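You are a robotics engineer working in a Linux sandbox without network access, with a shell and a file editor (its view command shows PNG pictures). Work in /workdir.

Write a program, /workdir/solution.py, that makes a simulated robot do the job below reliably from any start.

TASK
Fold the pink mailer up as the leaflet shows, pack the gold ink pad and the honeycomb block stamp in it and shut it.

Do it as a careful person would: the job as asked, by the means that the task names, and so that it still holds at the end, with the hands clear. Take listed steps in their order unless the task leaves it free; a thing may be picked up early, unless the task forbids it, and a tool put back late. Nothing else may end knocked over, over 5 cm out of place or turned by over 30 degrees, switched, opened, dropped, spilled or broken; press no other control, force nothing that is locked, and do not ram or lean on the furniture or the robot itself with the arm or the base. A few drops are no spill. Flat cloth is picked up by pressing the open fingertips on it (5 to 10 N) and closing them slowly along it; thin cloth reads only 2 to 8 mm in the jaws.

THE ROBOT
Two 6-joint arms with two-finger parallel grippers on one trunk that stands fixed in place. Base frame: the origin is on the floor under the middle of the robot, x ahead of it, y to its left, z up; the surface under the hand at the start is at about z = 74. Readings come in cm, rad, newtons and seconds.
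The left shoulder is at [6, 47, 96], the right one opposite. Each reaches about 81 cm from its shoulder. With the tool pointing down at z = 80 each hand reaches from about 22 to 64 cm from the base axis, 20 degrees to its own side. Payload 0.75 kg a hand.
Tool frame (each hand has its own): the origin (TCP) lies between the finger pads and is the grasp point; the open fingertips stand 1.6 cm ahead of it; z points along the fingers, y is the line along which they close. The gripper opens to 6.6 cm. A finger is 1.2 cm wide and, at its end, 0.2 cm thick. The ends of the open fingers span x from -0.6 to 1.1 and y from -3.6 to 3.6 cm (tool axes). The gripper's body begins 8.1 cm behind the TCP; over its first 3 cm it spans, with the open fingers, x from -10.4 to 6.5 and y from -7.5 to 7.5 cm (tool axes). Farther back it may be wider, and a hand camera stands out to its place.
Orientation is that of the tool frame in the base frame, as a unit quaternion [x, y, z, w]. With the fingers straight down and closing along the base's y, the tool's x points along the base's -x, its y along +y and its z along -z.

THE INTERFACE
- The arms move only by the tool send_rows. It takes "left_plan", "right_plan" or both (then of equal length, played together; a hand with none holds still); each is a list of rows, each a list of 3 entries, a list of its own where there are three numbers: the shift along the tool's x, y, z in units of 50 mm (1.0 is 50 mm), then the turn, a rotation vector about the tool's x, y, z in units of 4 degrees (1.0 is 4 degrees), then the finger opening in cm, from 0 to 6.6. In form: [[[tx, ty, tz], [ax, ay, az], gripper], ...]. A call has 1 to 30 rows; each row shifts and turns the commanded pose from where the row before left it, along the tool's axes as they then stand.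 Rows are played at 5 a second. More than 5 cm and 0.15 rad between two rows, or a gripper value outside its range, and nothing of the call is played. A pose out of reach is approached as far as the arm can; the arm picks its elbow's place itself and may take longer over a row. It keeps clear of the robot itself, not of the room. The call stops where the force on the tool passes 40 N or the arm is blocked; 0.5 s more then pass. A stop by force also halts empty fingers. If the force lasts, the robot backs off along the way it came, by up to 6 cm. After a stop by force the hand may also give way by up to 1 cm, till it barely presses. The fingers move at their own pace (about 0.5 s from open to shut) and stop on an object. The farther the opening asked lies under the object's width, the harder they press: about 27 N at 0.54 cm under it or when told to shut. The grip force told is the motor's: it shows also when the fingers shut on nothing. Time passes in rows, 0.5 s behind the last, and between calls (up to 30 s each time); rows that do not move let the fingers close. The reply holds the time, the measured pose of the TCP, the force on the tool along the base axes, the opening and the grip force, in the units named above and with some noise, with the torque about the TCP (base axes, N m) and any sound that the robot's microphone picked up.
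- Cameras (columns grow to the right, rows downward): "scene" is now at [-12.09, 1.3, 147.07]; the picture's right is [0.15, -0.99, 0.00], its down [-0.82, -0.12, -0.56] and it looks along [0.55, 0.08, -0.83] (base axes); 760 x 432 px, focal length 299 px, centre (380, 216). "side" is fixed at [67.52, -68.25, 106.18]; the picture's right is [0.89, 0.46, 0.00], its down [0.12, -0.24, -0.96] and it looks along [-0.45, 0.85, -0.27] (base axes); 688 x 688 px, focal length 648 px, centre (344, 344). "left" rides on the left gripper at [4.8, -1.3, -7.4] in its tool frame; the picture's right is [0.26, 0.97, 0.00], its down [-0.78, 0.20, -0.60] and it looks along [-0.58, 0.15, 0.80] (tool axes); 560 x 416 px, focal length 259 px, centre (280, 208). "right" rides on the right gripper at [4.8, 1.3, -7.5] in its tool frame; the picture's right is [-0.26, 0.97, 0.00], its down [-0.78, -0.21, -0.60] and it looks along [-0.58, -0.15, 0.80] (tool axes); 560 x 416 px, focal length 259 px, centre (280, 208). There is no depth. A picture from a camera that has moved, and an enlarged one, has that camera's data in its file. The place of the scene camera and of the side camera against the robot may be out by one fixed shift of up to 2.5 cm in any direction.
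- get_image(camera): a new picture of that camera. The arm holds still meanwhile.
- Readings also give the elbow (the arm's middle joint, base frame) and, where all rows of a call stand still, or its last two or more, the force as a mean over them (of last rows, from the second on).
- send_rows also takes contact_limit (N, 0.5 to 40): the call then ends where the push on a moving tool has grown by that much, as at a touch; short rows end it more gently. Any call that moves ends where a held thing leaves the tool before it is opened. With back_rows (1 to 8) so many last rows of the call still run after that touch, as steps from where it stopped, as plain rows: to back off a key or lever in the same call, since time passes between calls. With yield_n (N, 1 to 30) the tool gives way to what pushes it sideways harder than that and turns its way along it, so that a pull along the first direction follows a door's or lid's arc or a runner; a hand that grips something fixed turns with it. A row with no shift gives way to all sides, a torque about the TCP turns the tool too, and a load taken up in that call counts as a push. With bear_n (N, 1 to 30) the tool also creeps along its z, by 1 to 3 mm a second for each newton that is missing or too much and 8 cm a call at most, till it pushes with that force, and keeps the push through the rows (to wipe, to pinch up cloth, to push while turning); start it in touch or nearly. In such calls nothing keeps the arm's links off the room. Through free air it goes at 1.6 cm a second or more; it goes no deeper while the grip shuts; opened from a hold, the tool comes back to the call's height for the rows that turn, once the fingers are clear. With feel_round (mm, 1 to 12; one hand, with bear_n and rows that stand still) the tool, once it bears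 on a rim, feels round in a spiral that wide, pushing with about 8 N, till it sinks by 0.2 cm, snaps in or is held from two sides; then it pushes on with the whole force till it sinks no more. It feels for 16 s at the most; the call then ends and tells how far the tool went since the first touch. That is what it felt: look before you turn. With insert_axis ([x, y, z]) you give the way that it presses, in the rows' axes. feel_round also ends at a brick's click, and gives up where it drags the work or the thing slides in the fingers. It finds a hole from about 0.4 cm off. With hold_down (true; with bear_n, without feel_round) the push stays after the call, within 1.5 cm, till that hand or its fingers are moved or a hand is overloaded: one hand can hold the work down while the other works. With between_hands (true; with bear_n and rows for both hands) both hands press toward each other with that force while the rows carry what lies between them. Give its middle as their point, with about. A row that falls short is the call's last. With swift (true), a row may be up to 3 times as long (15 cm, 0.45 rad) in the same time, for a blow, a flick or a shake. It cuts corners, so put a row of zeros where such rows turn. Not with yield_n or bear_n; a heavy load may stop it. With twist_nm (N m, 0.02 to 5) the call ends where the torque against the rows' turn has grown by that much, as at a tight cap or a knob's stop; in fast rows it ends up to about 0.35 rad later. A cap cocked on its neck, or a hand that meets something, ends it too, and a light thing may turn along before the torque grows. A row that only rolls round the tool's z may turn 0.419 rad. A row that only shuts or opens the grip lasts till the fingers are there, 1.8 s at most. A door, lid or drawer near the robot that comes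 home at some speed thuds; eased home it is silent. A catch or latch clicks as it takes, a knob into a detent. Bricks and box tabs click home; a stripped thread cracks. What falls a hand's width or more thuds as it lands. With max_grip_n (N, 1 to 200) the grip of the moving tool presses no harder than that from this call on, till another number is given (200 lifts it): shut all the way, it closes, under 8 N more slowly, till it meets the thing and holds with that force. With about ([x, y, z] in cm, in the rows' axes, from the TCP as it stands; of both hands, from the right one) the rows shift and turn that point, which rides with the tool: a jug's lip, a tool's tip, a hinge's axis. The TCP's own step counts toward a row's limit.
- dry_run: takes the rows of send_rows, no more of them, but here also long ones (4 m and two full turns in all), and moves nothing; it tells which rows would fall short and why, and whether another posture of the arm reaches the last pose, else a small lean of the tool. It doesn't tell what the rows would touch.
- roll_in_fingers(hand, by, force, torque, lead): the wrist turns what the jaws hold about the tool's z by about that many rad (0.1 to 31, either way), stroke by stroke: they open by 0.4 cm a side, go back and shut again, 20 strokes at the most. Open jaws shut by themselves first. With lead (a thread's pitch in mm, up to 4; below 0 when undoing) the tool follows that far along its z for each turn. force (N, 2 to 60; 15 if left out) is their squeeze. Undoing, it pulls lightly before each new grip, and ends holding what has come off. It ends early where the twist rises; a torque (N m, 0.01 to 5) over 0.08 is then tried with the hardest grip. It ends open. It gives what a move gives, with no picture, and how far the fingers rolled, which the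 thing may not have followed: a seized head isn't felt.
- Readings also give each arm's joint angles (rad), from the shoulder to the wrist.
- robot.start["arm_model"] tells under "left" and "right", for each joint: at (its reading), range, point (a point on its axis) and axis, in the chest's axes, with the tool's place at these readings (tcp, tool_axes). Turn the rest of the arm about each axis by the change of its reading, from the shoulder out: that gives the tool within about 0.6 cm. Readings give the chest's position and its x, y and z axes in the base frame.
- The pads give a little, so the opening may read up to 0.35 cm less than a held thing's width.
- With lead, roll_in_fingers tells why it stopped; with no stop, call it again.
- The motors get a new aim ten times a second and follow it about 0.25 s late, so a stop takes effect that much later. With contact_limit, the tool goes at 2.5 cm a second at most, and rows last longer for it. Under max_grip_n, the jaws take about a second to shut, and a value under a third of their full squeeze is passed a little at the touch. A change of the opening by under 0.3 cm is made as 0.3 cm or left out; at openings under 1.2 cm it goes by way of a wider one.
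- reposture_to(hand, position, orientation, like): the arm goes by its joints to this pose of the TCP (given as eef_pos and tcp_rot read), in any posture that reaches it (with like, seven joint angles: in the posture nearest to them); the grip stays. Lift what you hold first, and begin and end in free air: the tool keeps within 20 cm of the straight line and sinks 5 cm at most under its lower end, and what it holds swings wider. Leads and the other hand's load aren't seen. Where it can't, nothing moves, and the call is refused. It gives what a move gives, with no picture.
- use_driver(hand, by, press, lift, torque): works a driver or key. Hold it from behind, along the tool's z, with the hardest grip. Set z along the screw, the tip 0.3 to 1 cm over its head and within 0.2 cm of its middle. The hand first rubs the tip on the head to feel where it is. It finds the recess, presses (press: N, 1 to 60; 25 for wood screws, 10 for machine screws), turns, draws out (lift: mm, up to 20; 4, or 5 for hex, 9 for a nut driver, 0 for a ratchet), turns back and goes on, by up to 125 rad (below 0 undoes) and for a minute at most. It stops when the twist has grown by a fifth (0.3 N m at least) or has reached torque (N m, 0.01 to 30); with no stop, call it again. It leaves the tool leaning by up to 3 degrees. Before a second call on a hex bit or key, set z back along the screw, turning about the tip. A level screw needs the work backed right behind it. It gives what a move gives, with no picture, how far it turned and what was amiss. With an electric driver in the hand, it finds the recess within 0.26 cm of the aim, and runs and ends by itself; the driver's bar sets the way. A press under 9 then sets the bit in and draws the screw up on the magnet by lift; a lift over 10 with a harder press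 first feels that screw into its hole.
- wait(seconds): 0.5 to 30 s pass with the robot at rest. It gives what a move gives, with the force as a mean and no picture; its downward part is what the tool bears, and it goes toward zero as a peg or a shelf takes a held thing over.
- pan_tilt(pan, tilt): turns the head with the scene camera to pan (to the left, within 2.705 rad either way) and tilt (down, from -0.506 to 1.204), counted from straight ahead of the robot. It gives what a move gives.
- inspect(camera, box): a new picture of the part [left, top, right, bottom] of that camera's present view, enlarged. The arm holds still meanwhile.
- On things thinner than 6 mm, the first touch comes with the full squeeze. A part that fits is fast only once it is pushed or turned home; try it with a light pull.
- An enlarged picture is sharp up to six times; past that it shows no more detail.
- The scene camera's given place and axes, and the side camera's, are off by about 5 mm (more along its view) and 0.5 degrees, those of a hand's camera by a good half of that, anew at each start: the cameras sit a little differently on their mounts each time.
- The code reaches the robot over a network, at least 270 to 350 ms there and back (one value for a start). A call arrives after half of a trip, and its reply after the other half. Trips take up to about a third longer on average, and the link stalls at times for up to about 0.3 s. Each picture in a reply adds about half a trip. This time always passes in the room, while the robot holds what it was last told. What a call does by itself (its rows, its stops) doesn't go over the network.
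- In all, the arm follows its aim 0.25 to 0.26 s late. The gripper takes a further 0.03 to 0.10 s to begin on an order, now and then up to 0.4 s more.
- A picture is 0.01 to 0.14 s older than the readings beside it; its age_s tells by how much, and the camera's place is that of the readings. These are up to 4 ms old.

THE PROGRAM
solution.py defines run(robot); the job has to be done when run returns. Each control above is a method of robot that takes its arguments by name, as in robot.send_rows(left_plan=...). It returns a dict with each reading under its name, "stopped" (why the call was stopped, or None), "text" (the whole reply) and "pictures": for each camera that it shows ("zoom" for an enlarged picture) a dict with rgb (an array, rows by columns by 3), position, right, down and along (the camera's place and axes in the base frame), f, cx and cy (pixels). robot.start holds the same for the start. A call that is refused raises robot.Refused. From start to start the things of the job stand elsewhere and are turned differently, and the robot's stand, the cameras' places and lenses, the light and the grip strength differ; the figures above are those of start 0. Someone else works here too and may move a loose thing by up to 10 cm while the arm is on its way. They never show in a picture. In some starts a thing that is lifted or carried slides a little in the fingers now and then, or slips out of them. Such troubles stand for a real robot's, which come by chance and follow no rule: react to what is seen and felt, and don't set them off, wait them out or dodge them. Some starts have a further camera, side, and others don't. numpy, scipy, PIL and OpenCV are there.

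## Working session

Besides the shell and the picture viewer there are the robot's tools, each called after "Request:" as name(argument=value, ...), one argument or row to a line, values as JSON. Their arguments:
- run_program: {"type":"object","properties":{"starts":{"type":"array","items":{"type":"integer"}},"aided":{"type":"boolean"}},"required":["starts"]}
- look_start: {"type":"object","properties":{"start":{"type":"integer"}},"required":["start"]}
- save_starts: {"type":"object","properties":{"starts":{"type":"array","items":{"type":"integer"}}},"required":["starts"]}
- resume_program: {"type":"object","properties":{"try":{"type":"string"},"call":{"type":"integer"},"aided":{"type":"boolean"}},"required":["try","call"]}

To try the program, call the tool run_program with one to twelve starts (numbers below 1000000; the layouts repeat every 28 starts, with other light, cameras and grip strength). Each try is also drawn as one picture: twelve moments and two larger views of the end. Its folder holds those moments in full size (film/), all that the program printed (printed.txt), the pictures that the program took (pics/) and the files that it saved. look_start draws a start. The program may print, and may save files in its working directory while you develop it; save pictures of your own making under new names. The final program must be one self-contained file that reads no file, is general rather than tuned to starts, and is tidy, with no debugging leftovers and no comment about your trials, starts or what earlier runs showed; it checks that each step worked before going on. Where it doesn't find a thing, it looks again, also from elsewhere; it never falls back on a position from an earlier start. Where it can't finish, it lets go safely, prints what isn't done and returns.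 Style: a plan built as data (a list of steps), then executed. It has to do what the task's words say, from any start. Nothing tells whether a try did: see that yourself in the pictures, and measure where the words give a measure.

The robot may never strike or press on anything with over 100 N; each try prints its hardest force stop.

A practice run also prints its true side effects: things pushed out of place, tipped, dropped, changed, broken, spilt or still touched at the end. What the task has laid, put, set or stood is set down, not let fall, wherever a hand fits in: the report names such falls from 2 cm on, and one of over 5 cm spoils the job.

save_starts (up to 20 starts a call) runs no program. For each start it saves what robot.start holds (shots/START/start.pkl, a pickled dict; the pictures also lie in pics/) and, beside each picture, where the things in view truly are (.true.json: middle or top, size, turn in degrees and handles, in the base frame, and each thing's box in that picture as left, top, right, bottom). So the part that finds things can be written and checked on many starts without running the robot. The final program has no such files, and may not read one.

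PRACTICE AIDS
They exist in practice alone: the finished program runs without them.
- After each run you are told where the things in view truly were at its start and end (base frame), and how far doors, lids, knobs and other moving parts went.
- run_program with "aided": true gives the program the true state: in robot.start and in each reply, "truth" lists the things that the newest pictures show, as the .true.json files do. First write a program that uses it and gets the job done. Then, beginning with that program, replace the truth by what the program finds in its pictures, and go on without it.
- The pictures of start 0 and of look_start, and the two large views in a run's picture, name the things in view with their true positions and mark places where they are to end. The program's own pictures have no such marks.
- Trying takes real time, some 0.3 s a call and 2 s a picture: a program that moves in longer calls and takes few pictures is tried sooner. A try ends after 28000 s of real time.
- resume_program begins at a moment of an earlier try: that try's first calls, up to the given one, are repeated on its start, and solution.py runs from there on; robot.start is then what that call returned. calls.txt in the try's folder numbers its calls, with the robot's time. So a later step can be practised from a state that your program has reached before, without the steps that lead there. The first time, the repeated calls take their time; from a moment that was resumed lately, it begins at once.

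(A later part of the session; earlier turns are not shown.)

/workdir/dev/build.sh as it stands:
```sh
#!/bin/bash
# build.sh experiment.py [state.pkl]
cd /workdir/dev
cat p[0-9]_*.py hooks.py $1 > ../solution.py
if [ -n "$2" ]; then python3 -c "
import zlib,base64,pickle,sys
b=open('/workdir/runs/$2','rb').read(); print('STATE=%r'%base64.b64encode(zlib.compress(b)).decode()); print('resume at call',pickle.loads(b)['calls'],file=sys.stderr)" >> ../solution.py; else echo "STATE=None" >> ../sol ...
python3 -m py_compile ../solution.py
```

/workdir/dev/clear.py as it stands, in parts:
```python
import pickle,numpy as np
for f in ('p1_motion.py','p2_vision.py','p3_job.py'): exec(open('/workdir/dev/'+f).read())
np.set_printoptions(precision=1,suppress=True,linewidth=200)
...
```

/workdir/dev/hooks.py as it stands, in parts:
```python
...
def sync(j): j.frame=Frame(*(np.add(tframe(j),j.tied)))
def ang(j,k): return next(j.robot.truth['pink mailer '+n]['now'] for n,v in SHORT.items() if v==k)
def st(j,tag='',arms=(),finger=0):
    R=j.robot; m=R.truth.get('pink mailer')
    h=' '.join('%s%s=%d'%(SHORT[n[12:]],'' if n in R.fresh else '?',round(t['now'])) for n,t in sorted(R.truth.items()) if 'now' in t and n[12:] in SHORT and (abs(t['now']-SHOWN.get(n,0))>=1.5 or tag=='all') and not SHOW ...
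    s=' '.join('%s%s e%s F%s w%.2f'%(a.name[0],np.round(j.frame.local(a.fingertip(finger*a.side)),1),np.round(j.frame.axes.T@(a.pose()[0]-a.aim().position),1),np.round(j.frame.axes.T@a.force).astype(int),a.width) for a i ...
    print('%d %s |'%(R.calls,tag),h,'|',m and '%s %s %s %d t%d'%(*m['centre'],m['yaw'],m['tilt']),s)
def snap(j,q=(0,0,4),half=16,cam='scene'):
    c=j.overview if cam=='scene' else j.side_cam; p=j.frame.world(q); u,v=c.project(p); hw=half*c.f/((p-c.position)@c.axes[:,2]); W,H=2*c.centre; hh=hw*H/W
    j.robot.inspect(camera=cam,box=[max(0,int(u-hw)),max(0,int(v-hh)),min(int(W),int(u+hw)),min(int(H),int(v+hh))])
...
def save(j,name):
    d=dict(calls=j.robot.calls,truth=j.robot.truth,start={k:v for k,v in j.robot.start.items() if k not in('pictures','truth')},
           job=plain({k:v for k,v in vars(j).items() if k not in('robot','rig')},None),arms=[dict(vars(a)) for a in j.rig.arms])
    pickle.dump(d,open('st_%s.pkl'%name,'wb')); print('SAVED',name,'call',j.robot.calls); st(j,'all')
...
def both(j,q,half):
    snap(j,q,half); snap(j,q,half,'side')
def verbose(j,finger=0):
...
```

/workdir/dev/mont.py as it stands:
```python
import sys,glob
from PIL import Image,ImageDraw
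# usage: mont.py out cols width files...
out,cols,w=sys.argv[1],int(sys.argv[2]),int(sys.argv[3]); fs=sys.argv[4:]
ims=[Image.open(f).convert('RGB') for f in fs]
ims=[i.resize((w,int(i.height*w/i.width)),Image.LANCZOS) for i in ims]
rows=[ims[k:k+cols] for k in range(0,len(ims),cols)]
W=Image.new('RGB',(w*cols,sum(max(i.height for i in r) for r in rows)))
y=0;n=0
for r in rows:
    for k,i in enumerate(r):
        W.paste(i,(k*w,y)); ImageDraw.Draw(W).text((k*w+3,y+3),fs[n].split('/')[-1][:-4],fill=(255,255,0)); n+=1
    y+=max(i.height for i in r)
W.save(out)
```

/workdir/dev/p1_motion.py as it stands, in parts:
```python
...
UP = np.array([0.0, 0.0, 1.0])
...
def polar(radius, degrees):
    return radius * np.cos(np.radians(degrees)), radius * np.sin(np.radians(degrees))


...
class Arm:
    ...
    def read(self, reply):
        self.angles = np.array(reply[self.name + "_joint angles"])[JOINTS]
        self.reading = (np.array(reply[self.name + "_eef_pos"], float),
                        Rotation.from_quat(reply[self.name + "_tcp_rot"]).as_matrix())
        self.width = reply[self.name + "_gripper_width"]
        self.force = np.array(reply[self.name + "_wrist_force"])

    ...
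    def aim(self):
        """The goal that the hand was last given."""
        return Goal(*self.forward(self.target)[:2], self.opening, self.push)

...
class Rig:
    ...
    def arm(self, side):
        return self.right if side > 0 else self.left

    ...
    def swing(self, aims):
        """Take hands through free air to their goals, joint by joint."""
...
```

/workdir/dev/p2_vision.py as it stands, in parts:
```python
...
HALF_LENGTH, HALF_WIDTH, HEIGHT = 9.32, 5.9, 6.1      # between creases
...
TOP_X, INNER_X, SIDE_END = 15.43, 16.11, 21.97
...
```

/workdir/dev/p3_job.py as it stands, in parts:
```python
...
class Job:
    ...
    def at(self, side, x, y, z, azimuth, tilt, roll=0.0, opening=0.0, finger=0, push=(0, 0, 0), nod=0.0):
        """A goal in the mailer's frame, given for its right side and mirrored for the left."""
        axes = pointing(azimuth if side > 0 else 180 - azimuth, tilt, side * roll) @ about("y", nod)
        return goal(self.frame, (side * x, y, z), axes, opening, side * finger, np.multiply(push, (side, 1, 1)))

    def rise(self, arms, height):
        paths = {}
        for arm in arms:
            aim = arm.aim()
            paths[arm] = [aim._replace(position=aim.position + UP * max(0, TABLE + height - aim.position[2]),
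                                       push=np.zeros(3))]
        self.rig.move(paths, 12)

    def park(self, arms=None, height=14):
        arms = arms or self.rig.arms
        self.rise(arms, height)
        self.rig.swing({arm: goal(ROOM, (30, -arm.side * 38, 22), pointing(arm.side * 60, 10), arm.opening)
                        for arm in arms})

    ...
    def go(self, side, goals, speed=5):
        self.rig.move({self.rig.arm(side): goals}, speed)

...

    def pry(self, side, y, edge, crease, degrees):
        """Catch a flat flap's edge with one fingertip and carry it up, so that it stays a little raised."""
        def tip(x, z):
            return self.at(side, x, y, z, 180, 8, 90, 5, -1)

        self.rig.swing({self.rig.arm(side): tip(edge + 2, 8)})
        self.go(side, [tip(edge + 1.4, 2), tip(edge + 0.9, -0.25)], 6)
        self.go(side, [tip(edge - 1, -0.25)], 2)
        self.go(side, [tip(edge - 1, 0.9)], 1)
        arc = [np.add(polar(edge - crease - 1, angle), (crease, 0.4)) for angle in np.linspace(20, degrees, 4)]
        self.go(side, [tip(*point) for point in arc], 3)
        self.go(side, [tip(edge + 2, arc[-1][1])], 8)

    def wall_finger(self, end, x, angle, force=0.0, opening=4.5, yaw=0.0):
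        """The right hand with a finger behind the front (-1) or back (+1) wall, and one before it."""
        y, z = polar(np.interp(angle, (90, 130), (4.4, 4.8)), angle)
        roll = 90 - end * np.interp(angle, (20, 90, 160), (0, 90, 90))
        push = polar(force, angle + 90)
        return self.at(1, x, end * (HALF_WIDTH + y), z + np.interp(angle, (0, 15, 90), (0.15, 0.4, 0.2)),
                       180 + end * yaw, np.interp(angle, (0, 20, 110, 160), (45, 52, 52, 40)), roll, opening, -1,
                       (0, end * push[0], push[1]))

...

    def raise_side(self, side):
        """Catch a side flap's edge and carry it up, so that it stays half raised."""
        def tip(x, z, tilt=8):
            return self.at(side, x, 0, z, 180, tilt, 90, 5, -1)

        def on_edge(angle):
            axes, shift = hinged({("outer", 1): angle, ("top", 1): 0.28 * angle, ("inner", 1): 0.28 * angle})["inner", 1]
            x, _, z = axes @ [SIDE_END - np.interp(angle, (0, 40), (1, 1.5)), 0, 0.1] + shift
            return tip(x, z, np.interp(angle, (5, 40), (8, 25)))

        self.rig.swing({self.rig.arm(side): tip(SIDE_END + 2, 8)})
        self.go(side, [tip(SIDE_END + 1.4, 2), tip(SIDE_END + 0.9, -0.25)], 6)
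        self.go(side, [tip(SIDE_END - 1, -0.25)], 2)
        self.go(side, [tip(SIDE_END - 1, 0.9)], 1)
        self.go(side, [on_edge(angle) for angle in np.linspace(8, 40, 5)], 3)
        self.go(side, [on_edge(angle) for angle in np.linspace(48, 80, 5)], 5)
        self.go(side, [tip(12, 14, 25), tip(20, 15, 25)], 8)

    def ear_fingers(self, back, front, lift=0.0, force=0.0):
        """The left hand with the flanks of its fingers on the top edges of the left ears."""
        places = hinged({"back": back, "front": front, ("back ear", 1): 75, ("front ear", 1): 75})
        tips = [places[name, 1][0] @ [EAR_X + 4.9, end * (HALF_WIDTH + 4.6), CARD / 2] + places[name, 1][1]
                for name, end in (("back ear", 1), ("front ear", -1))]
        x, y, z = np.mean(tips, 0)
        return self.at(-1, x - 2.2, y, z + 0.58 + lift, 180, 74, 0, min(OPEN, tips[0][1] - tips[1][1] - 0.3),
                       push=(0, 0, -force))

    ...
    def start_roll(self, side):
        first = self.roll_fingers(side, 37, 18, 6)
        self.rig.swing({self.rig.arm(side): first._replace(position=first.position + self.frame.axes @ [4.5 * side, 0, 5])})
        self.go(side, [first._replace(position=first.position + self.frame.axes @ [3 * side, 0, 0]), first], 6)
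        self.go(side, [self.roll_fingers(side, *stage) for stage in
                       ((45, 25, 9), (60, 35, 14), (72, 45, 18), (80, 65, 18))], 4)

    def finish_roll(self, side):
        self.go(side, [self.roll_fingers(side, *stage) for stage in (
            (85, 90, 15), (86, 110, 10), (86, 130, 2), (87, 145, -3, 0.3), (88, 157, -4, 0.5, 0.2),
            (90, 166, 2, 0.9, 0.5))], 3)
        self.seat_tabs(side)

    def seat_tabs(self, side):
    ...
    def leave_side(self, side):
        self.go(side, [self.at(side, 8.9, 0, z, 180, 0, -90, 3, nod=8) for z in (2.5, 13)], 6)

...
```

Request:
resume_program(
  try="036_start3",
  call=286,
  aided=true,
)

```text
start 3: the program ran to its end; ended at 592 s after 59 calls; force stops 0; side effects: none; picture: runs/037_start3/film.png
truly, at the start (base frame, cm): pink mailer middle [29.5, 0.7, 74.1], turned -120.0 degrees; gold ink pad middle [39.5, 32.0, 74.9], turned 152.0 degrees; pink mailer inside top [29.8, 0.5, 74.3], turned -120.0 degrees; honeycomb block stamp middle [36.8, -35.5, 74.9], turned -96.0 degrees; pink mailer right lid wing middle [39.8, -17.2, 74.1], turned to 0.0 degrees (shut 90.0, open 0.0); pink mailer right back ear middle [31.4, -13.8, 74.1], turned to 0.0 degrees (shut 90.0, open 0.0); pink mailer lid middle [44.9, -8.1, 74.1], turned to -0.0 degrees (shut 90.0, open 0.0); pink mailer left front ear middle [27.6, 15.2, 74.1], turned to -0.0 degrees (shut 90.0, open 0.0); pink mailer left outer wall middle [35.6, 11.5, 74.1], turned to -0.0 degrees (shut 90.0, open 0.0); pink mailer left wall top middle [37.3, 14.4, 74.1], turned to 0.0 degrees (shut 90.0, open 0.0); pink mailer back wall middle [37.3, -3.7, 74.1], turned to -0.0 degrees (shut 90.0, open 0.0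); pink mailer left inner wall middle [39.0, 17.3, 74.1], turned to 0.0 degrees (shut 90.0, open 0.0); pink mailer tuck flap middle [52.2, -12.3, 74.1], turned to -0.0 degrees (shut 90.0, open 0.0); pink mailer right outer wall middle [23.3, -10.1, 74.1], turned to -0.0 degrees (shut 90.0, open 0.0); pink mailer right wall top middle [21.7, -13.0, 74.1], turned to 0.0 degrees (shut 90.0, open 0.0); pink mailer right inner wall middle [20.0, -15.9, 74.1], turned to 0.0 degrees (shut 90.0, open 0.0)
truly, at the end (base frame, cm): pink mailer middle [40.4, 0.4, 74.1], turned -94.0 degrees; gold ink pad middle [39.5, 32.0, 74.9], turned 152.0 degrees; pink mailer inside top [40.8, 0.4, 74.3], turned -94.0 degrees; honeycomb block stamp middle [36.8, -35.5, 74.9], turned -96.0 degrees; pink mailer left inner wall middle [41.6, 19.1, 75.8], turned to 0.9 degrees (shut 90.0, open 0.0); pink mailer left wall top middle [41.5, 16.1, 74.3], turned to 25.5 degrees (shut 90.0, open 0.0); pink mailer right lid wing middle [46.1, -10.5, 86.1], turned to 0.7 degrees (shut 90.0, open 0.0); pink mailer left front ear middle [37.4, 10.9, 77.2], turned to 60.0 degrees (shut 90.0, open 0.0); pink mailer left lid wing middle [47.5, 10.4, 86.1], turned to 0.0 degrees (shut 90.0, open 0.0); pink mailer right wall top middle [39.8, -8.6, 80.3], turned to 81.4 degrees (shut 90.0, open 0.0); pink mailer left outer wall middle [41.2, 12.8, 74.2], turned to 0.1 degrees (shut 90.0, open 0.0); pink mailer right front ear middle [36.4, -8.4, 77.2], turned to 89.5 degrees (shut 90.0, open 0.0); pink mailer right outer wall middle [39.8, -8.9, 77.2], turned to 89.6 degrees (shut 90.0, open 0.0); pink mailer left back ear middle [44.8, 10.4, 77.2], turned to 60.9 degrees (shut 90.0, open 0.0); pink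 mailer right inner wall middle [39.9, -8.2, 77.4], turned to 97.9 degrees (shut 90.0, open 0.0); pink mailer right back ear middle [43.2, -8.8, 77.2], turned to 89.5 degrees (shut 90.0, open 0.0)
truly, parts that move: pink mailer right lid wing turns from 90 (shut) to 0 (open) degrees: 0 at the start, 0 to 0.8 on the way, 0.7 at the end; pink mailer right back ear turns from 90 (shut) to 0 (open) degrees: 0 at the start, 0 to 90 on the way, 89.5 at the end; pink mailer lid turns from 90 (shut) to 0 (open) degrees: -0 at the start, -0 to 0.1 on the way, 0.1 at the end; pink mailer left front ear turns from 90 (shut) to 0 (open) degrees: -0 at the start, -0 to 76.1 on the way, 60 at the end; pink mailer left outer wall turns from 90 (shut) to 0 (open) degrees: -0 at the start, -0.3 to 10.7 on the way, 0.1 at the end; pink mailer left wall top turns from 90 (shut) to 0 (open) degrees: 0 at the start, 0 to 50 on the way, 25.5 at the end; pink mailer back wall turns from 90 (shut) to 0 (open) degrees: -0 at the start, -0 to 87.6 on the way, 87.5 at the end; pink mailer left inner wall turns from 90 (shut) to 0 (open) degrees: 0 at the start, 0 to 14.6 on the way, 0.9 at the end
3 t1 l[-17.   -0.1   7.6] e[-0.5 -0.  -0.8] F[ 0  3 -5] w4.99
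310 raise_side |  | 40.4 0.4 74.2 -94 t0 l[-7.7 -0.3 10.2] e[ 0.1 -0.3 -0.2] F[-5 -6  0] w4.97
312 raise_side | Lin=1 | 40.4 0.4 74.2 -94 t0 l[-19.6  -0.4  14.6] e[ 0.3 -0.4 -0.4] F[ 4  6 -2] w4.97
312 all | B=87 F=87 Lbe?=61 Lfe=66 Lin=1 Lwing=0 Lout?=11 Ltop?=50 lid=0 Rbe=90 Rfe=90 Rin=99 Rwing=1 Rout=90 Rtop=82 tuck?=0 | 40.4 0.4 74.2 -94 t0 
316 start_roll | Lout=0 Ltop=26 | 40.4 0.4 74.2 -94 t0 l[-17.6  -0.2   8. ] e[ 0.2 -0.2 -0.2] F[-5 -5  2] w2.76
318 start_roll |  | 40.4 0.4 74.2 -94 t0 l[-6.1  0.1  9.7] e[ 0.1  0.1 -0.1] F[-6 -4  1] w5.42
321 finish_roll | Lfe=58 | 40.4 0.4 74.1 -94 t0 l[-7.2 -0.1  1.8] e[-0.  -0.1 -0.7] F[ 7  6 -3] w1.94
  [323] left_mean force: [5.71, -7.24, -3.48] / right_mean force: [1.05, -1.63, 14.06]
323 seat_tabs |  | 40.4 0.4 74.1 -94 t0 l[-8.4 -0.2  1.6] e[ 0.2 -0.2 -0.7] F[ 7  6 -4] w0.00
  [325] left_mean force: [-4.97, 7.32, 2.34] / right_mean force: [0.68, -1.59, 14.31]
325 seat_tabs | Lfe=60 | 40.4 0.4 74.1 -94 t0 l[-8.3  0.   2.3] e[ 0.4  0.  -0. ] F[-8 -6  2] w0.00
  [327] left_mean force: [5.49, -7.28, -4.14] / right_mean force: [0.62, -1.72, 14.15]
327 seat_tabs |  | 40.4 0.4 74.1 -94 t0 l[-8.4 -0.2  1.7] e[ 0.2 -0.1 -0.6] F[ 7  6 -3] w0.00
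  [329] left_mean force: [-5.35, 7.38, 2.1] / right_mean force: [0.33, -1.19, 14.05]
329 seat_tabs |  | 40.4 0.4 74.1 -94 t0 l[-8.5 -0.   2.3] e[ 0.1 -0.  -0. ] F[-8 -5  1] w0.00
  [331] left_mean force: [5.24, -7.22, -4.06] / right_mean force: [0.35, -2.11, 14.17]
331 seat_tabs | Lfe=58 | 40.4 0.4 74.1 -94 t0 l[-8.5 -0.2  1.6] e[ 0.1 -0.1 -0.7] F[ 6  5 -4] w0.00
  [333] left_mean force: [-5.08, 7.32, 1.93] / right_mean force: [0.78, -1.32, 13.77]
333 seat_tabs | Lfe=60 | 40.4 0.4 74.1 -94 t0 l[-8.4  0.   2.2] e[ 0.2  0.  -0.1] F[-7 -6  2] w0.00
335 seat_tabs |  | 40.4 0.4 74.1 -94 t0 l[-8.7 -0.2  1.6] e[-0.1 -0.2 -0.8] F[ 8  5 -4] w0.00
337 leave_side |  | 40.4 0.4 74.1 -94 t0 l[-7.4 -0.3 12.2] e[ 0.  -0.2 -0.7] F[ 1  1 -4] w3.00
339 leave_side |  | 40.4 0.4 74.1 -94 t0 r[ 7.4  0.  12.6] e[-0.   0.  -0.4] F[-2  1 -4] w3.00
  [341] left_mean force: [1.21, -1.91, -3.47] / right_mean force: [0.98, 0.85, -4.14]
341 rise |  | 40.4 0.4 74.1 -94 t0 l[-7.4 -0.1 12.4] e[ 0.  -0.1 -0.6] F[ 2  1 -3] w3.00 r[ 7.4  0.  12.6] e[-0.   0.  -0.4] F[-1  1 -3] w3.00
SAVED box call 343
343 all | B?=88 F?=88 Lbe=61 Lfe=60 Lin=1 Lwing=0 Lout=0 Ltop=26 lid?=0 Rbe=90 Rfe=90 Rin=98 Rwing=1 Rout=90 Rtop=81 tuck?=0 | 40.4 0.4 74.1 -94 t0
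```

```bash
cd /workdir; head -22 runs/037_start3/printed.txt; ls runs/037_start3/pics; python3 dev/mont.py dev/m1.png 2 600 runs/037_start3/pics/*.png
```

```text
  [288] left_mean force: [-4.01, 5.88, 27.07] / right_mean force: [-1.64, -3.43, 10.46]
288 seat_tabs | B=87 F?=73 Lbe=70 Lfe=75 Rbe=90 Rfe=90 Rin=109 Rout=90 Rtop=69 | 40.3 0.3 74.1 -93 t0 r[8.3 0.5 3.3] e[0.2 0.5 0.9] F[ 4 -3 10] w0.96
  [290] left_mean force: [-3.99, 6.17, 26.61] / right_mean force: [-10.64, -17.78, 10.89] / heard: click, click
290 seat_tabs | Rin=100 Rtop=81 | 40.3 0.3 74.2 -93 t0 r[8.5 0.6 2.9] e[0.4 0.6 0.7] F[20 -9 11] w1.15
292 seat_tabs |  | 40.3 0.3 74.1 -93 t0 r[8.5 0.6 2.9] e[0.3 0.6 0.6] F[-1  1  8] w0.84
294 experiment |  | 40.3 0.3 74.1 -93 t0 r[8.4 0.6 2.9] e[0.3 0.6 0.6] F[ 4  1 14] w0.84
296 experiment | Lbe=60 Lfe=66 | 40.3 0.3 74.1 -93 t0 l[-8.   0.9  7.9] e[ 0.1 -0.3 -0.5] F[ 3  5 -6] w2.38
298 rise | F=87 | 40.3 0.3 74.1 -93 t0 l[-7.9  0.9 13.1] e[ 0.2 -0.3 -0.4] F[ 1  6 -5] w2.38
298 all | B=87 F=87 Lbe=60 Lfe=66 Lin?=0 Lwing=0 Lout?=0 Ltop?=0 lid=0 Rbe=90 Rfe=90 Rin=100 Rwing=1 Rout=90 Rtop=80 tuck?=0 | 40.3 0.3 74.1 -93 t0 
302 raise_side |  | 40.4 0.3 74.1 -93 t0 l[-22.6  -0.3   0. ] e[ 0.3 -0.3  0.3] F[ -6 -10  11] w4.99
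304 raise_side |  | 40.4 0.3 74.1 -93 t0 l[-22.5  -0.2   0.1] e[-1.4 -0.1  0.3] F[-18 -16  20] w5.14
306 raise_side |  | 40.4 0.3 74.1 -93 t0 l[-21.9   0.    0.3] e[-0.8  0.1 -0.7] F[-4  2 -5] w5.04
308 raise_side | Lin=15 Lout=11 Ltop=50 | 40.4 0.3 74.4 -93 t1 l[-17.   -0.1   7.6] e[-0.5 -0.  -0.8] F[ 0  3 -5] w4.99
310 raise_side |  | 40.4 0.4 74.2 -94 t0 l[-7.7 -0.3 10.2] e[ 0.1 -0.3 -0.2] F[-5 -6  0] w4.97
312 raise_side | Lin=1 | 40.4 0.4 74.2 -94 t0 l[-19.6  -0.4  14.6] e[ 0.3 -0.4 -0.4] F[ 4  6 -2] w4.97
312 all | B=87 F=87 Lbe?=61 Lfe=66 Lin=1 Lwing=0 Lout?=11 Ltop?=50 lid=0 Rbe=90 Rfe=90 Rin=99 Rwing=1 Rout=90 Rtop=82 tuck?=0 | 40.4 0.4 74.2 -94 t0 
316 start_roll | Lout=0 Ltop=26 | 40.4 0.4 74.2 -94 t0 l[-17.6  -0.2   8. ] e[ 0.2 -0.2 -0.2] F[-5 -5  2] w2.76
318 start_roll |  | 40.4 0.4 74.2 -94 t0 l[-6.1  0.1  9.7] e[ 0.1  0.1 -0.1] F[-6 -4  1] w5.42
321 finish_roll | Lfe=58 | 40.4 0.4 74.1 -94 t0 l[-7.2 -0.1  1.8] e[-0.  -0.1 -0.7] F[ 7  6 -3] w1.94
  [323] left_mean force: [5.71, -7.24, -3.48] / right_mean force: [1.05, -1.63, 14.06]
323 seat_tabs |  | 40.4 0.4 74.1 -94 t0 l[-8.4 -0.2  1.6] e[ 0.2 -0.2 -0.7] F[ 7  6 -4] w0.00
  [325] left_mean force: [-4.97, 7.32, 2.34] / right_mean force: [0.68, -1.59, 14.31]
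371_zoom.json
371_zoom.png
397_zoom.json
397_zoom.png
398_zoom.json
398_zoom.png
```

View /workdir/dev/m1.png

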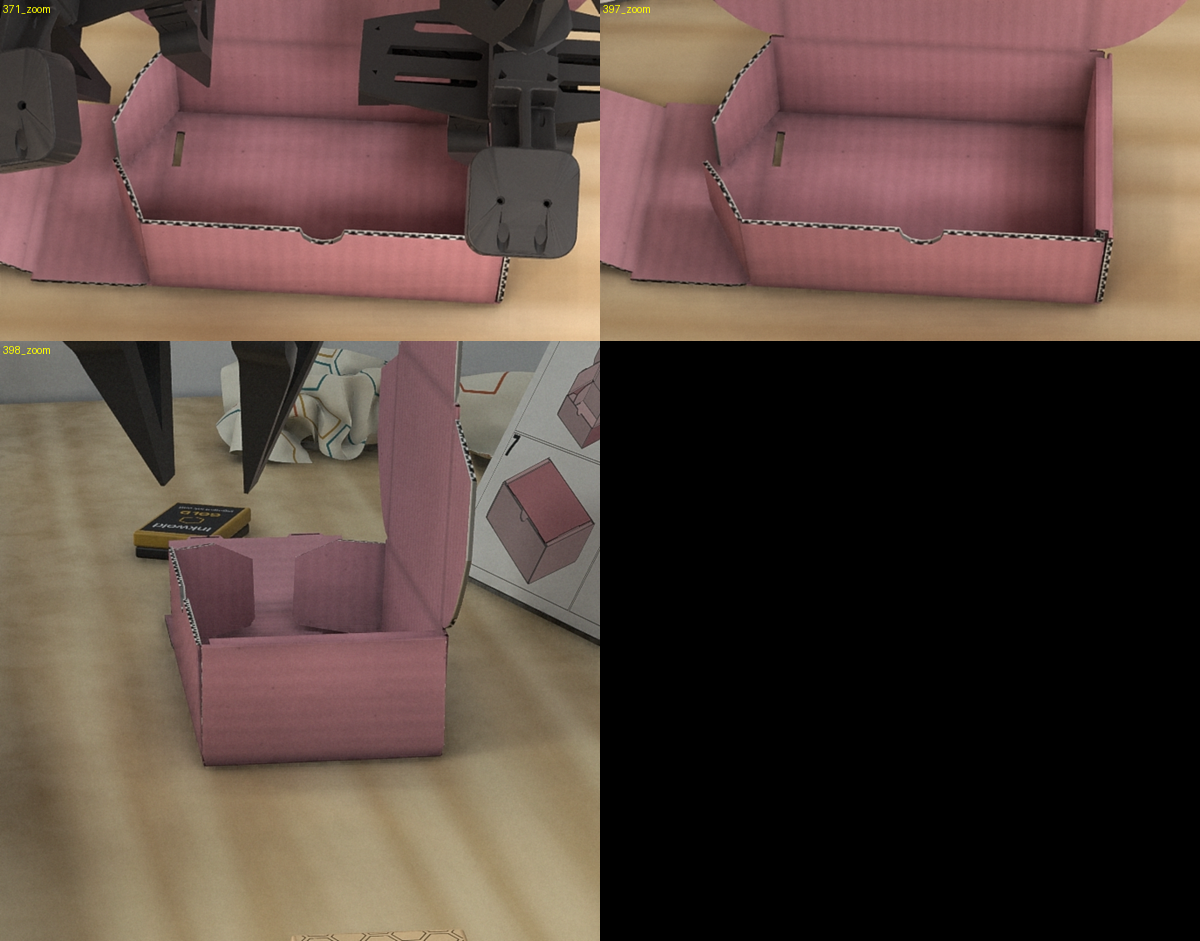

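```bash
cd /workdir; grep -h -A7 "raise_side" runs/023_start3/printed.txt | head -9; echo; grep -h "raise_side" runs/033_start3/printed.txt;  grep -h -A5 "raise_side" runs/033_start3/printed.txt | tail -5
```

```text
227 raise_side | B=59 F=68 Lbe=73 Lfe=77 Rbe=73 Rfe=76 Rwing?=-5 | ([40.4, -0.1, 74.1], -93.0, 0) r[22.6 -0.2  0. ] e[-0.3 -0.2  0.3] F[ 4 -4  3] w4.99
229 raise_side | B=59 F=68 Lbe=73 Lfe=77 Rbe=73 Rfe=76 Rwing?=-5 | ([40.4, -0.1, 74.1], -93.0, 0) r[21.9  0.1  0. ] e[0.9 0.1 0.2] F[12 -7 10] w5.09
231 raise_side | B=59 F=68 Lbe=73 Lfe=77 Rbe=73 Rfe=76 Rwing?=-5 Rout=2 | ([40.4, -0.1, 74.1], -93.0, 0) r[22.   0.1  0.4] e[ 0.9  0.1 -0.6] F[ 5  0 -6] w5.09
233 raise_side | B=59 F=68 Lbe=73 Lfe=77 Rbe=73 Rfe=76 Rin=14 Rwing=-5 Rout=24 Rtop=35 | ([40.4, -0.1, 74.1], -93.0, 0) r[16.8  0.1  8.1] e[ 0.3  0.1 -0.3] F[ 1  0 -3] w5.02
235 raise_side | B=59 F=68 Lbe=73 Lfe=77 Rbe=81 Rfe=83 Rin=13 Rwing=-5 Rout=75 Rtop=40 | ([40.4, -0.1, 74.1], -93.0, 0) r[ 7.6  0.  10.6] e[-0.1  0.   0.2] F[ 7 -5  3] w4.99
237 raise_side | B=59 F=68 Lbe=73 Lfe=77 Rbe=73 Rfe=76 Rin=2 Rwing?=-5 Rout=35 Rtop=18 | ([40.4, -0.1, 74.1], -93.0, 0) r[20.  -0.2 14.9] e[ 0.  -0.2 -0.1] F[-5  6 -2] w4.99
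SAVED raised call 237

243 raise_side |  | 40.3 0.1 74.1 -94 t0 r[22.4 -0.2  0.1] e[-0.5 -0.2  0.4] F[ 5 -5  2] w5.02
245 raise_side |  | 40.3 0.1 74.1 -94 t0 r[22. -0. -0.] e[0.9 0.1 0.2] F[ 15 -10  11] w5.14
247 raise_side |  | 40.3 0.1 74.1 -94 t0 r[22.  -0.   0.2] e[ 0.9  0.  -0.7] F[ 5  0 -5] w5.09
249 raise_side | Rin=14 Rout=27 Rtop=32 | 40.3 0.1 74.1 -94 t0 r[16.7  0.1  8.1] e[ 0.1  0.1 -0.4] F[ 2  0 -4] w5.04
251 raise_side | F=75 Rbe=84 Rfe=86 Rin=12 Rout=79 Rtop=31 | 40.3 0.0 74.1 -94 t0 r[ 7.9  0.  10.7] e[0.1 0.  0.2] F[ 7 -5  2] w5.02
253 raise_side | Rbe=73 Rfe=77 Rin=3 Rout=37 Rtop=14 | 40.3 0.0 74.1 -94 t0 r[19.9 -0.4 14.8] e[-0.1 -0.4 -0.2] F[-5  7 -2] w5.02
257 experiment | Rin=14 Rout=27 Rtop=36 | 40.3 0.0 74.1 -94 t0 r[17.2 -0.1  7.7] e[-0.3 -0.1  0.3] F[ 8 -7  5] w6.58
259 experiment | F=73 Rbe=94 Rfe=93 Rout=90 | 40.3 0.0 74.1 -94 t0 r[6.5 0.  9.1] e[-0.4  0.   0.3] F[ 5 -4  4] w5.40
261 rise | Rin=12 | 40.2 0.3 74.1 -93 t0 l[-2.9 -2.9 11.6] e[ 0.   0.1 -0.8] F[ 1  0 -5] w1.99
267 experiment |  | 40.2 0.3 74.1 -93 t0 l[-7.7  0.5  8. ] e[ 0.4 -0.1  0.2] F[-3 -4  3] w6.10
269 experiment |  | 40.2 0.3 74.1 -93 t0 l[-7.6  0.5  7.2] e[ 0.5 -0.1  0.4] F[-4 -5 12] w6.07
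```

```bash
cd /workdir/dev; python3 - <<'E'
s=open('p3_job.py').read()
a=s.index("        def on_edge(angle):"); b=s.index("        self.rig.swing({self.rig.arm(side): tip(SIDE_END + 2, 8)})")
s=s[:a]+'''        def on_edge(angle):
            x, z = polar(np.interp(angle, (5, 20, 50, 105), (11.7, 12.0, 11.8, 11.0)), angle)
            return tip(HALF_LENGTH + x, z, np.interp(angle, (5, 22, 60, 105), (8, 30, 30, 20)))

'''+s[b:]
s=s.replace('''        self.go(side, [on_edge(angle) for angle in np.linspace(8, 40, 5)], 3)
        self.go(side, [on_edge(angle) for angle in np.linspace(48, 80, 5)], 5)
''','''        self.go(side, [on_edge(angle) for angle in np.linspace(10, 25, 4)], 3)
        self.go(side, [on_edge(angle) for angle in np.linspace(35, 55, 3)], 4)
        self.go(side, [on_edge(angle) for angle in np.linspace(65, 105, 5)], 5)
''')
open('p3_job.py','w').write(s)
E
cat > x8.py <<'E'
def experiment(j):
    R=j.rig.right; L=j.rig.left; verbose(j,-1)
    j.seat_tabs(1)
    j.go(1,[R.aim()._replace(push=-10*UP)])
    j.go(-1,[j.ear_fingers(88,88,3)]); j.rise([L],14); sync(j); save(j,'right')
    j.raise_side(-1); sync(j); st(j,'all')
    if ang(j,'Lout')<20: return
    j.start_roll(-1); snap(j,(0,0,4),16)
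    j.finish_roll(-1); j.leave_side(-1); j.leave_side(1); j.park(); sync(j); save(j,'box'); both(j,(0,0,4),16)
E
./build.sh x8.py 036_start3/st_pinched.pkl
```

```text
resume at call 286
```

Request:
resume_program(
  try="036_start3",
  call=286,
  aided=true,
)

```text
start 3: the program ran to its end; ended at 547 s after 28 calls; force stops 0; side effects: parcel right side is still touched; parcel right inner is still touched; picture: runs/038_start3/film.png
truly, at the start (base frame, cm): pink mailer middle [29.5, 0.7, 74.1], turned -120.0 degrees; gold ink pad middle [39.5, 32.0, 74.9], turned 152.0 degrees; pink mailer inside top [29.8, 0.5, 74.3], turned -120.0 degrees; honeycomb block stamp middle [36.8, -35.5, 74.9], turned -96.0 degrees; pink mailer right lid wing middle [39.8, -17.2, 74.1], turned to 0.0 degrees (shut 90.0, open 0.0); pink mailer right back ear middle [31.4, -13.8, 74.1], turned to 0.0 degrees (shut 90.0, open 0.0); pink mailer lid middle [44.9, -8.1, 74.1], turned to -0.0 degrees (shut 90.0, open 0.0); pink mailer left front ear middle [27.6, 15.2, 74.1], turned to -0.0 degrees (shut 90.0, open 0.0); pink mailer left outer wall middle [35.6, 11.5, 74.1], turned to -0.0 degrees (shut 90.0, open 0.0); pink mailer left wall top middle [37.3, 14.4, 74.1], turned to 0.0 degrees (shut 90.0, open 0.0); pink mailer back wall middle [37.3, -3.7, 74.1], turned to -0.0 degrees (shut 90.0, open 0.0); pink mailer left inner wall middle [39.0, 17.3, 74.1], turned to 0.0 degrees (shut 90.0, open 0.0); pink mailer tuck flap middle [52.2, -12.3, 74.1], turned to -0.0 degrees (shut 90.0, open 0.0); pink mailer right outer wall middle [23.3, -10.1, 74.1], turned to -0.0 degrees (shut 90.0, open 0.0); pink mailer right wall top middle [21.7, -13.0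, 74.1], turned to 0.0 degrees (shut 90.0, open 0.0); pink mailer right inner wall middle [20.0, -15.9, 74.1], turned to 0.0 degrees (shut 90.0, open 0.0)
truly, at the end (base frame, cm): pink mailer middle [40.3, 0.3, 74.2], turned -93.0 degrees; gold ink pad middle [39.5, 32.0, 74.9], turned 152.0 degrees; pink mailer inside top [40.7, 0.3, 74.3], turned -93.0 degrees; honeycomb block stamp middle [36.8, -35.5, 74.9], turned -96.0 degrees; pink mailer right inner wall middle [39.8, -8.3, 77.3], turned to 98.3 degrees (shut 90.0, open 0.0); pink mailer right outer wall middle [39.8, -9.0, 77.2], turned to 89.8 degrees (shut 90.0, open 0.0); pink mailer right wall top middle [39.8, -8.7, 80.3], turned to 82.1 degrees (shut 90.0, open 0.0); pink mailer right back ear middle [43.2, -8.9, 77.2], turned to 89.5 degrees (shut 90.0, open 0.0); pink mailer right front ear middle [36.4, -8.5, 77.2], turned to 89.5 degrees (shut 90.0, open 0.0); pink mailer right lid wing middle [46.2, -10.5, 86.1], turned to 0.8 degrees (shut 90.0, open 0.0); pink mailer back wall middle [46.4, 0.0, 77.2], turned to 87.2 degrees (shut 90.0, open 0.0); pink mailer front wall middle [34.3, 0.7, 77.2], turned to 87.4 degrees (shut 90.0, open 0.0); pink mailer left lid wing middle [47.4, 10.4, 86.1], turned to 0.0 degrees (shut 90.0, open 0.0); pink mailer lid middle [46.8, -0.1, 86.0], turned to 0.0 degrees (shut 90.0, open 0.0); pink mailer left inner wall middle [41.4, 19.2, 75.3], turned to -1.3 degrees (shut 90.0, open 0.0); pink mailer left front ear middle [37.3, 10.6, 77.2], turned to 65.9 degrees (shut 90.0, open 0.0)
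truly, parts that move: pink mailer right lid wing turns from 90 (shut) to 0 (open) degrees: 0 at the start, 0 to 0.8 on the way, 0.8 at the end; pink mailer right back ear turns from 90 (shut) to 0 (open) degrees: 0 at the start, 0 to 90 on the way, 89.5 at the end; pink mailer lid turns from 90 (shut) to 0 (open) degrees: -0 at the start, -0 to -0 on the way, 0 at the end; pink mailer left front ear turns from 90 (shut) to 0 (open) degrees: -0 at the start, -0 to 75.1 on the way, 65.9 at the end; pink mailer left outer wall turns from 90 (shut) to 0 (open) degrees: -0 at the start, -0 to 10.4 on the way, 10.4 at the end; pink mailer left wall top turns from 90 (shut) to 0 (open) degrees: 0 at the start, 0 to 12.1 on the way, 12.1 at the end; pink mailer back wall turns from 90 (shut) to 0 (open) degrees: -0 at the start, -0 to 87.6 on the way, 87.2 at the end; pink mailer left inner wall turns from 90 (shut) to 0 (open) degrees: 0 at the start, -1.3 to 11.1 on the way, -1.3 at the end
  [288] left_mean force: [-3.83, 5.94, 26.9] / right_mean force: [-1.97, -3.44, 10.5]
288 seat_tabs | B=87 F?=73 Lbe=70 Lfe=75 Rbe=90 Rfe=90 Rin=109 Rout=90 Rtop=69 | 40.3 0.3 74.1 -93 t0 r[8.4 0.6 3.2] e[0.3 0.6 0.8] F[ 5 -3 10] w0.96
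  [290] left_mean force: [-4.0, 6.19, 26.72] / right_mean force: [-10.62, -17.89, 10.91] / heard: click, click
290 seat_tabs | Rin=100 Rtop=81 | 40.3 0.3 74.2 -93 t0 r[8.5 0.6 3. ] e[0.4 0.6 0.8] F[20 -9 11] w1.15
292 seat_tabs |  | 40.3 0.3 74.1 -93 t0 r[8.5 0.6 2.9] e[0.3 0.6 0.6] F[-1  1  8] w0.84
294 experiment |  | 40.3 0.3 74.1 -93 t0 r[8.5 0.6 2.9] e[0.3 0.6 0.6] F[ 1  3 14] w0.84
296 experiment | Lbe=60 Lfe=66 | 40.3 0.3 74.1 -93 t0 l[-8.   0.8  7.8] e[ 0.1 -0.4 -0.7] F[ 3  4 -5] w2.35
298 rise | F=87 | 40.3 0.3 74.1 -93 t0 l[-7.9  0.9 13. ] e[ 0.2 -0.3 -0.6] F[ 2  5 -5] w2.35
SAVED right call 298
298 all | B=87 F=87 Lbe=60 Lfe=66 Lin?=0 Lwing=0 Lout?=0 Ltop?=0 lid=0 Rbe=90 Rfe=90 Rin=100 Rwing=1 Rout=90 Rtop=80 tuck?=0 | 40.3 0.3 74.1 -93 t0 
302 raise_side |  | 40.3 0.3 74.1 -93 t0 l[-22.6  -0.2   0.1] e[ 0.3 -0.2  0.4] F[-7 -8 11] w5.09
304 raise_side |  | 40.3 0.3 74.1 -93 t0 l[-22.6  -0.2   0. ] e[-1.5 -0.1  0.3] F[-17 -16  19] w5.21
306 raise_side |  | 40.3 0.3 74.1 -93 t0 l[-21.8  -0.1   0.3] e[-0.8 -0.  -0.6] F[-4  2 -5] w5.14
308 raise_side | Lin=11 Lout=10 Ltop=12 | 40.3 0.3 74.2 -93 t0 l[-20.7  -0.1   4.4] e[-0.5 -0.1 -0.6] F[ 1  8 -4] w5.09
310 raise_side | Lin=-1 Rin=98 Rtop=82 | 40.3 0.3 74.2 -93 t0 l[-16.   -0.3   9. ] e[ 0.1 -0.3 -0.6] F[ 0  1 -5] w5.04
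312 raise_side |  | 40.3 0.3 74.2 -93 t0 l[-6.5 -0.2 10.4] e[ 0.  -0.2 -0.2] F[-7 -5  2] w5.04
314 raise_side |  | 40.3 0.3 74.2 -93 t0 l[-19.9  -0.4  14.5] e[ 0.1 -0.3 -0.5] F[ 4  8 -2] w5.04
314 all | B=87 F=87 Lbe?=61 Lfe=66 Lin=-1 Lwing=0 Lout?=10 Ltop?=12 lid=0 Rbe=90 Rfe=90 Rin=98 Rwing=1 Rout=90 Rtop=82 tuck?=0 | 40.3 0.3 74.2 -93 t0
```

```bash
cd /workdir; grep -v "mean force" runs/038_start3/printed.txt | sed -n 7,24p | cut -c1-200
```

```text
SAVED right call 298
298 all | B=87 F=87 Lbe=60 Lfe=66 Lin?=0 Lwing=0 Lout?=0 Ltop?=0 lid=0 Rbe=90 Rfe=90 Rin=100 Rwing=1 Rout=90 Rtop=80 tuck?=0 | 40.3 0.3 74.1 -93 t0 
302 raise_side |  | 40.3 0.3 74.1 -93 t0 l[-22.6  -0.2   0.1] e[ 0.3 -0.2  0.4] F[-7 -8 11] w5.09
304 raise_side |  | 40.3 0.3 74.1 -93 t0 l[-22.6  -0.2   0. ] e[-1.5 -0.1  0.3] F[-17 -16  19] w5.21
306 raise_side |  | 40.3 0.3 74.1 -93 t0 l[-21.8  -0.1   0.3] e[-0.8 -0.  -0.6] F[-4  2 -5] w5.14
308 raise_side | Lin=11 Lout=10 Ltop=12 | 40.3 0.3 74.2 -93 t0 l[-20.7  -0.1   4.4] e[-0.5 -0.1 -0.6] F[ 1  8 -4] w5.09
310 raise_side | Lin=-1 Rin=98 Rtop=82 | 40.3 0.3 74.2 -93 t0 l[-16.   -0.3   9. ] e[ 0.1 -0.3 -0.6] F[ 0  1 -5] w5.04
312 raise_side |  | 40.3 0.3 74.2 -93 t0 l[-6.5 -0.2 10.4] e[ 0.  -0.2 -0.2] F[-7 -5  2] w5.04
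314 raise_side |  | 40.3 0.3 74.2 -93 t0 l[-19.9  -0.4  14.5] e[ 0.1 -0.3 -0.5] F[ 4  8 -2] w5.04
314 all | B=87 F=87 Lbe?=61 Lfe=66 Lin=-1 Lwing=0 Lout?=10 Ltop?=12 lid=0 Rbe=90 Rfe=90 Rin=98 Rwing=1 Rout=90 Rtop=82 tuck?=0 | 40.3 0.3 74.2 -93 t0 
```

```bash
cd /workdir/dev; python3 - <<'E'
s=open('p3_job.py').read()
a=s.index("    def raise_side(self, side):"); b=s.index("    def ear_fingers(")
s=s[:a]+'''    def raise_side(self, side):
        """Pry a side flap up, reach under it and carry it over, so that it stays half raised."""
        def tip(radius, angle, tilt):
            x, z = polar(radius, angle)
            return self.at(side, HALF_LENGTH + x, 0, z + 0.2, 180, tilt, 90, 5, -1)

        self.pry(side, 0, SIDE_END, HALF_LENGTH, 28)
        self.go(side, [tip(14.2, 4, 40), tip(13.2, 0, 42), tip(10.4, 0, 42)], 5)
        self.go(side, [tip(np.interp(angle, (0, 40, 105), (10.4, 9.9, 9.5)), angle, np.interp(angle, (40, 105), (42, 25)))
                       for angle in np.linspace(10, 105, 10)], 6)
        self.go(side, [tip(10, 85, 25), tip(11, 65, 25), tip(13, 50, 25), tip(18, 48, 25)], 8)

'''+s[b:]
s=s.replace("for angle in np.linspace(20, degrees, 4)]","for angle in np.linspace(0, degrees, 6)[1:]]")
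open('p3_job.py','w').write(s)
E
cat > x8.py <<'E'
def experiment(j):
    R=j.rig.right; L=j.rig.left; verbose(j,-1)
    j.raise_side(-1); sync(j); st(j,'all')
    if ang(j,'Lout')<20: return
    j.start_roll(-1); snap(j,(0,0,4),16)
    j.finish_roll(-1); j.leave_side(-1); j.leave_side(1); j.park(); sync(j); save(j,'box'); both(j,(0,0,4),16)
E
sed -i "s/extra=\[l for l in r\['text'\].split('\\\\n') if not l.startswith(known) and 'joints allow' not in l\]/extra=[l for l in r['text'].split('\\\\n') if not l.startswith(known) and 'joints allow' not in l and 'mean force' not in l]/" hooks.py; grep -n "mean force" hooks.py | cut -c1-60
./build.sh x8.py 038_start3/st_right.pkl
```

```text
21:                extra=[l for l in r['text'].split('\n') iresume at call 298
```

Request:
resume_program(
  try="038_start3",
  call=298,
  aided=true,
)

```text
start 3: the program ran to its end; ended at 551 s after 18 calls; force stops 0; side effects: parcel right side is still touched; parcel right inner is still touched; picture: runs/039_start3/film.png
truly, at the start (base frame, cm): pink mailer middle [29.5, 0.7, 74.1], turned -120.0 degrees; gold ink pad middle [39.5, 32.0, 74.9], turned 152.0 degrees; pink mailer inside top [29.8, 0.5, 74.3], turned -120.0 degrees; honeycomb block stamp middle [36.8, -35.5, 74.9], turned -96.0 degrees; pink mailer right lid wing middle [39.8, -17.2, 74.1], turned to 0.0 degrees (shut 90.0, open 0.0); pink mailer right back ear middle [31.4, -13.8, 74.1], turned to 0.0 degrees (shut 90.0, open 0.0); pink mailer lid middle [44.9, -8.1, 74.1], turned to -0.0 degrees (shut 90.0, open 0.0); pink mailer left front ear middle [27.6, 15.2, 74.1], turned to -0.0 degrees (shut 90.0, open 0.0); pink mailer left outer wall middle [35.6, 11.5, 74.1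], turned to -0.0 degrees (shut 90.0, open 0.0); pink mailer left wall top middle [37.3, 14.4, 74.1], turned to 0.0 degrees (shut 90.0, open 0.0); pink mailer back wall middle [37.3, -3.7, 74.1], turned to -0.0 degrees (shut 90.0, open 0.0); pink mailer left inner wall middle [39.0, 17.3, 74.1], turned to 0.0 degrees (shut 90.0, open 0.0); pink mailer tuck flap middle [52.2, -12.3, 74.1], turned to -0.0 degrees (shut 90.0, open 0.0); pink mailer right outer wall middle [23.3, -10.1, 74.1], turned to -0.0 degrees (shut 90.0, open 0.0); pink mailer right wall top middle [21.7, -13.0, 74.1], turned to 0.0 degrees (shut 90.0, open 0.0); pink mailer right inner wall middle [20.0, -15.9, 74.1], turned to 0.0 degrees (shut 90.0, open 0.0)
truly, at the end (base frame, cm): pink mailer middle [40.3, 0.2, 74.1], turned -93.0 degrees; gold ink pad middle [39.5, 32.0, 74.9], turned 152.0 degrees; pink mailer inside top [40.7, 0.2, 74.3], turned -93.0 degrees; honeycomb block stamp middle [36.8, -35.5, 74.9], turned -96.0 degrees; pink mailer right inner wall middle [39.9, -8.4, 77.4], turned to 99.8 degrees (shut 90.0, open 0.0); pink mailer right outer wall middle [39.8, -9.1, 77.2], turned to 90.3 degrees (shut 90.0, open 0.0); pink mailer right wall top middle [39.8, -8.7, 80.3], turned to 80.6 degrees (shut 90.0, open 0.0); pink mailer right back ear middle [43.2, -9.0, 77.2], turned to 89.8 degrees (shut 90.0, open 0.0); pink mailer right front ear middle [36.4, -8.6, 77.2], turned to 89.8 degrees (shut 90.0, open 0.0); pink mailer right lid wing middle [46.2, -10.6, 86.1], turned to 0.8 degrees (shut 90.0, open 0.0); pink mailer back wall middle [46.4, -0.1, 77.2], turned to 87.2 degrees (shut 90.0, open 0.0); pink mailer front wall middle [34.3, 0.5, 77.2], turned to 87.4 degrees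 (shut 90.0, open 0.0); pink mailer left lid wing middle [47.3, 10.3, 86.1], turned to 0.0 degrees (shut 90.0, open 0.0); pink mailer lid middle [46.8, -0.1, 86.0], turned to 0.0 degrees (shut 90.0, open 0.0); pink mailer left inner wall middle [41.3, 19.3, 74.2], turned to 0.2 degrees (shut 90.0, open 0.0); pink mailer left wall top middle [41.2, 16.0, 74.2], turned to 0.2 degrees (shut 90.0, open 0.0)
truly, parts that move: pink mailer right lid wing turns from 90 (shut) to 0 (open) degrees: 0 at the start, 0 to 0.8 on the way, 0.8 at the end; pink mailer right back ear turns from 90 (shut) to 0 (open) degrees: 0 at the start, 0 to 90 on the way, 89.8 at the end; pink mailer lid turns from 90 (shut) to 0 (open) degrees: -0 at the start, -0 to -0 on the way, 0 at the end; pink mailer left front ear turns from 90 (shut) to 0 (open) degrees: -0 at the start, -0 to 75.1 on the way, 65.9 at the end; pink mailer left outer wall turns from 90 (shut) to 0 (open) degrees: -0 at the start, -0 to 10.4 on the way, 0.3 at the end; pink mailer left wall top turns from 90 (shut) to 0 (open) degrees: 0 at the start, -0.4 to 14.7 on the way, 0.2 at the end; pink mailer back wall turns from 90 (shut) to 0 (open) degrees: -0 at the start, -0 to 87.6 on the way, 87.2 at the end; pink mailer left inner wall turns from 90 (shut) to 0 (open) degrees: 0 at the start, -0.2 to 13.6 on the way, 0.2 at the end
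302 pry | B=87 F?=87 Lbe=60 Lfe=66 Rbe=90 Rfe=90 Rin=100 Rout=90 Rtop=80 | 40.3 0.3 74.1 -93 t0 l[-22.6  -0.2   0.1] e[ 0.3 -0.2  0.4] F[-6 -9 10] w5.09
304 pry |  | 40.3 0.3 74.1 -93 t0 l[-22.6  -0.2   0. ] e[-1.5 -0.1  0.3] F[-17 -17  20] w5.21
306 pry |  | 40.3 0.3 74.1 -93 t0 l[-21.8  -0.1   0.3] e[-0.8 -0.  -0.6] F[-3  3 -6] w5.14
308 pry | Lin=14 Lout=10 Ltop=15 | 40.3 0.3 74.1 -93 t0 l[-20.5  -0.    5.1] e[-0.9  0.  -0.8] F[-4  1 -5] w5.09
310 pry | Lin=0 Lout=1 Ltop=0 | 40.3 0.3 74.1 -93 t0 l[-23.9  -0.3   5.4] e[ 0.  -0.2 -0.5] F[ 4  6 -4] w5.04
312 raise_side |  | 40.4 0.2 74.1 -93 t0 l[-21.8   1.4   0.2] e[-2.   1.4  0.1] F[-16  -5  10] w5.11
314 raise_side |  | 40.3 0.2 74.1 -93 t0 l[-6.7 -0.4  9.1] e[ 0.2 -0.4 -0.2] F[-7 -6  1] w5.04
316 raise_side |  | 40.3 0.2 74.1 -93 t0 l[-21.4  -0.4  13.1] e[-0.  -0.3 -0.5] F[ 4  5 -1] w5.04
316 all | B=87 F=87 Lbe?=60 Lfe?=66 Lin=0 Lwing=0 Lout?=0 Ltop=0 lid=0 Rbe=90 Rfe=90 Rin=100 Rwing=1 Rout=90 Rtop=81 tuck?=0 | 40.3 0.2 74.1 -93 t0
```

```bash
cd /workdir/dev; python3 - <<'E'
s=open('p3_job.py').read()
a=s.index("    def pry(self"); b=s.index("    def wall_finger(")
s=s[:a]+'''    def pry(self, side, y, edge, crease):
        """Catch a flat flap's edge with one fingertip and carry it up, so that it stays a little raised."""
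        def tip(x, z, tilt=8):
            return self.at(side, x, y, z, 180, tilt, 90, 5, -1)

        self.rig.swing({self.rig.arm(side): tip(edge + 2, 8)})
        self.go(side, [tip(edge + 1.4, 2), tip(edge + 0.9, -0.25)], 6)
        self.go(side, [tip(edge - 1, -0.25)], 2)
        self.go(side, [tip(edge - 1, 0.9)], 1)
        arc = [np.add(polar((edge - crease - 1) * (1 - 0.08 * part), 50 * part), (crease, 0.4))
               for part in (0.4, 0.6, 0.8, 1)]
        self.go(side, [tip(x, z, 8 + 2 * z) for x, z in arc], 3)
        self.go(side, [tip(edge + 2, arc[-1][1], 20)], 8)

'''+s[b:]
s=s.replace("self.pry(side, 0, SIDE_END, HALF_LENGTH, 28)","self.pry(side, 0, SIDE_END, HALF_LENGTH)")
s=s.replace("[tip(14.2, 4, 40), tip(13.2, 0, 42), tip(10.4, 0, 42)]","[tip(14.2, 4, 40), tip(13, 1.5, 42), tip(10.4, 3, 42)]")
open('p3_job.py','w').write(s)
E
./build.sh x8.py 038_start3/st_right.pkl
```

```text
resume at call 298
```

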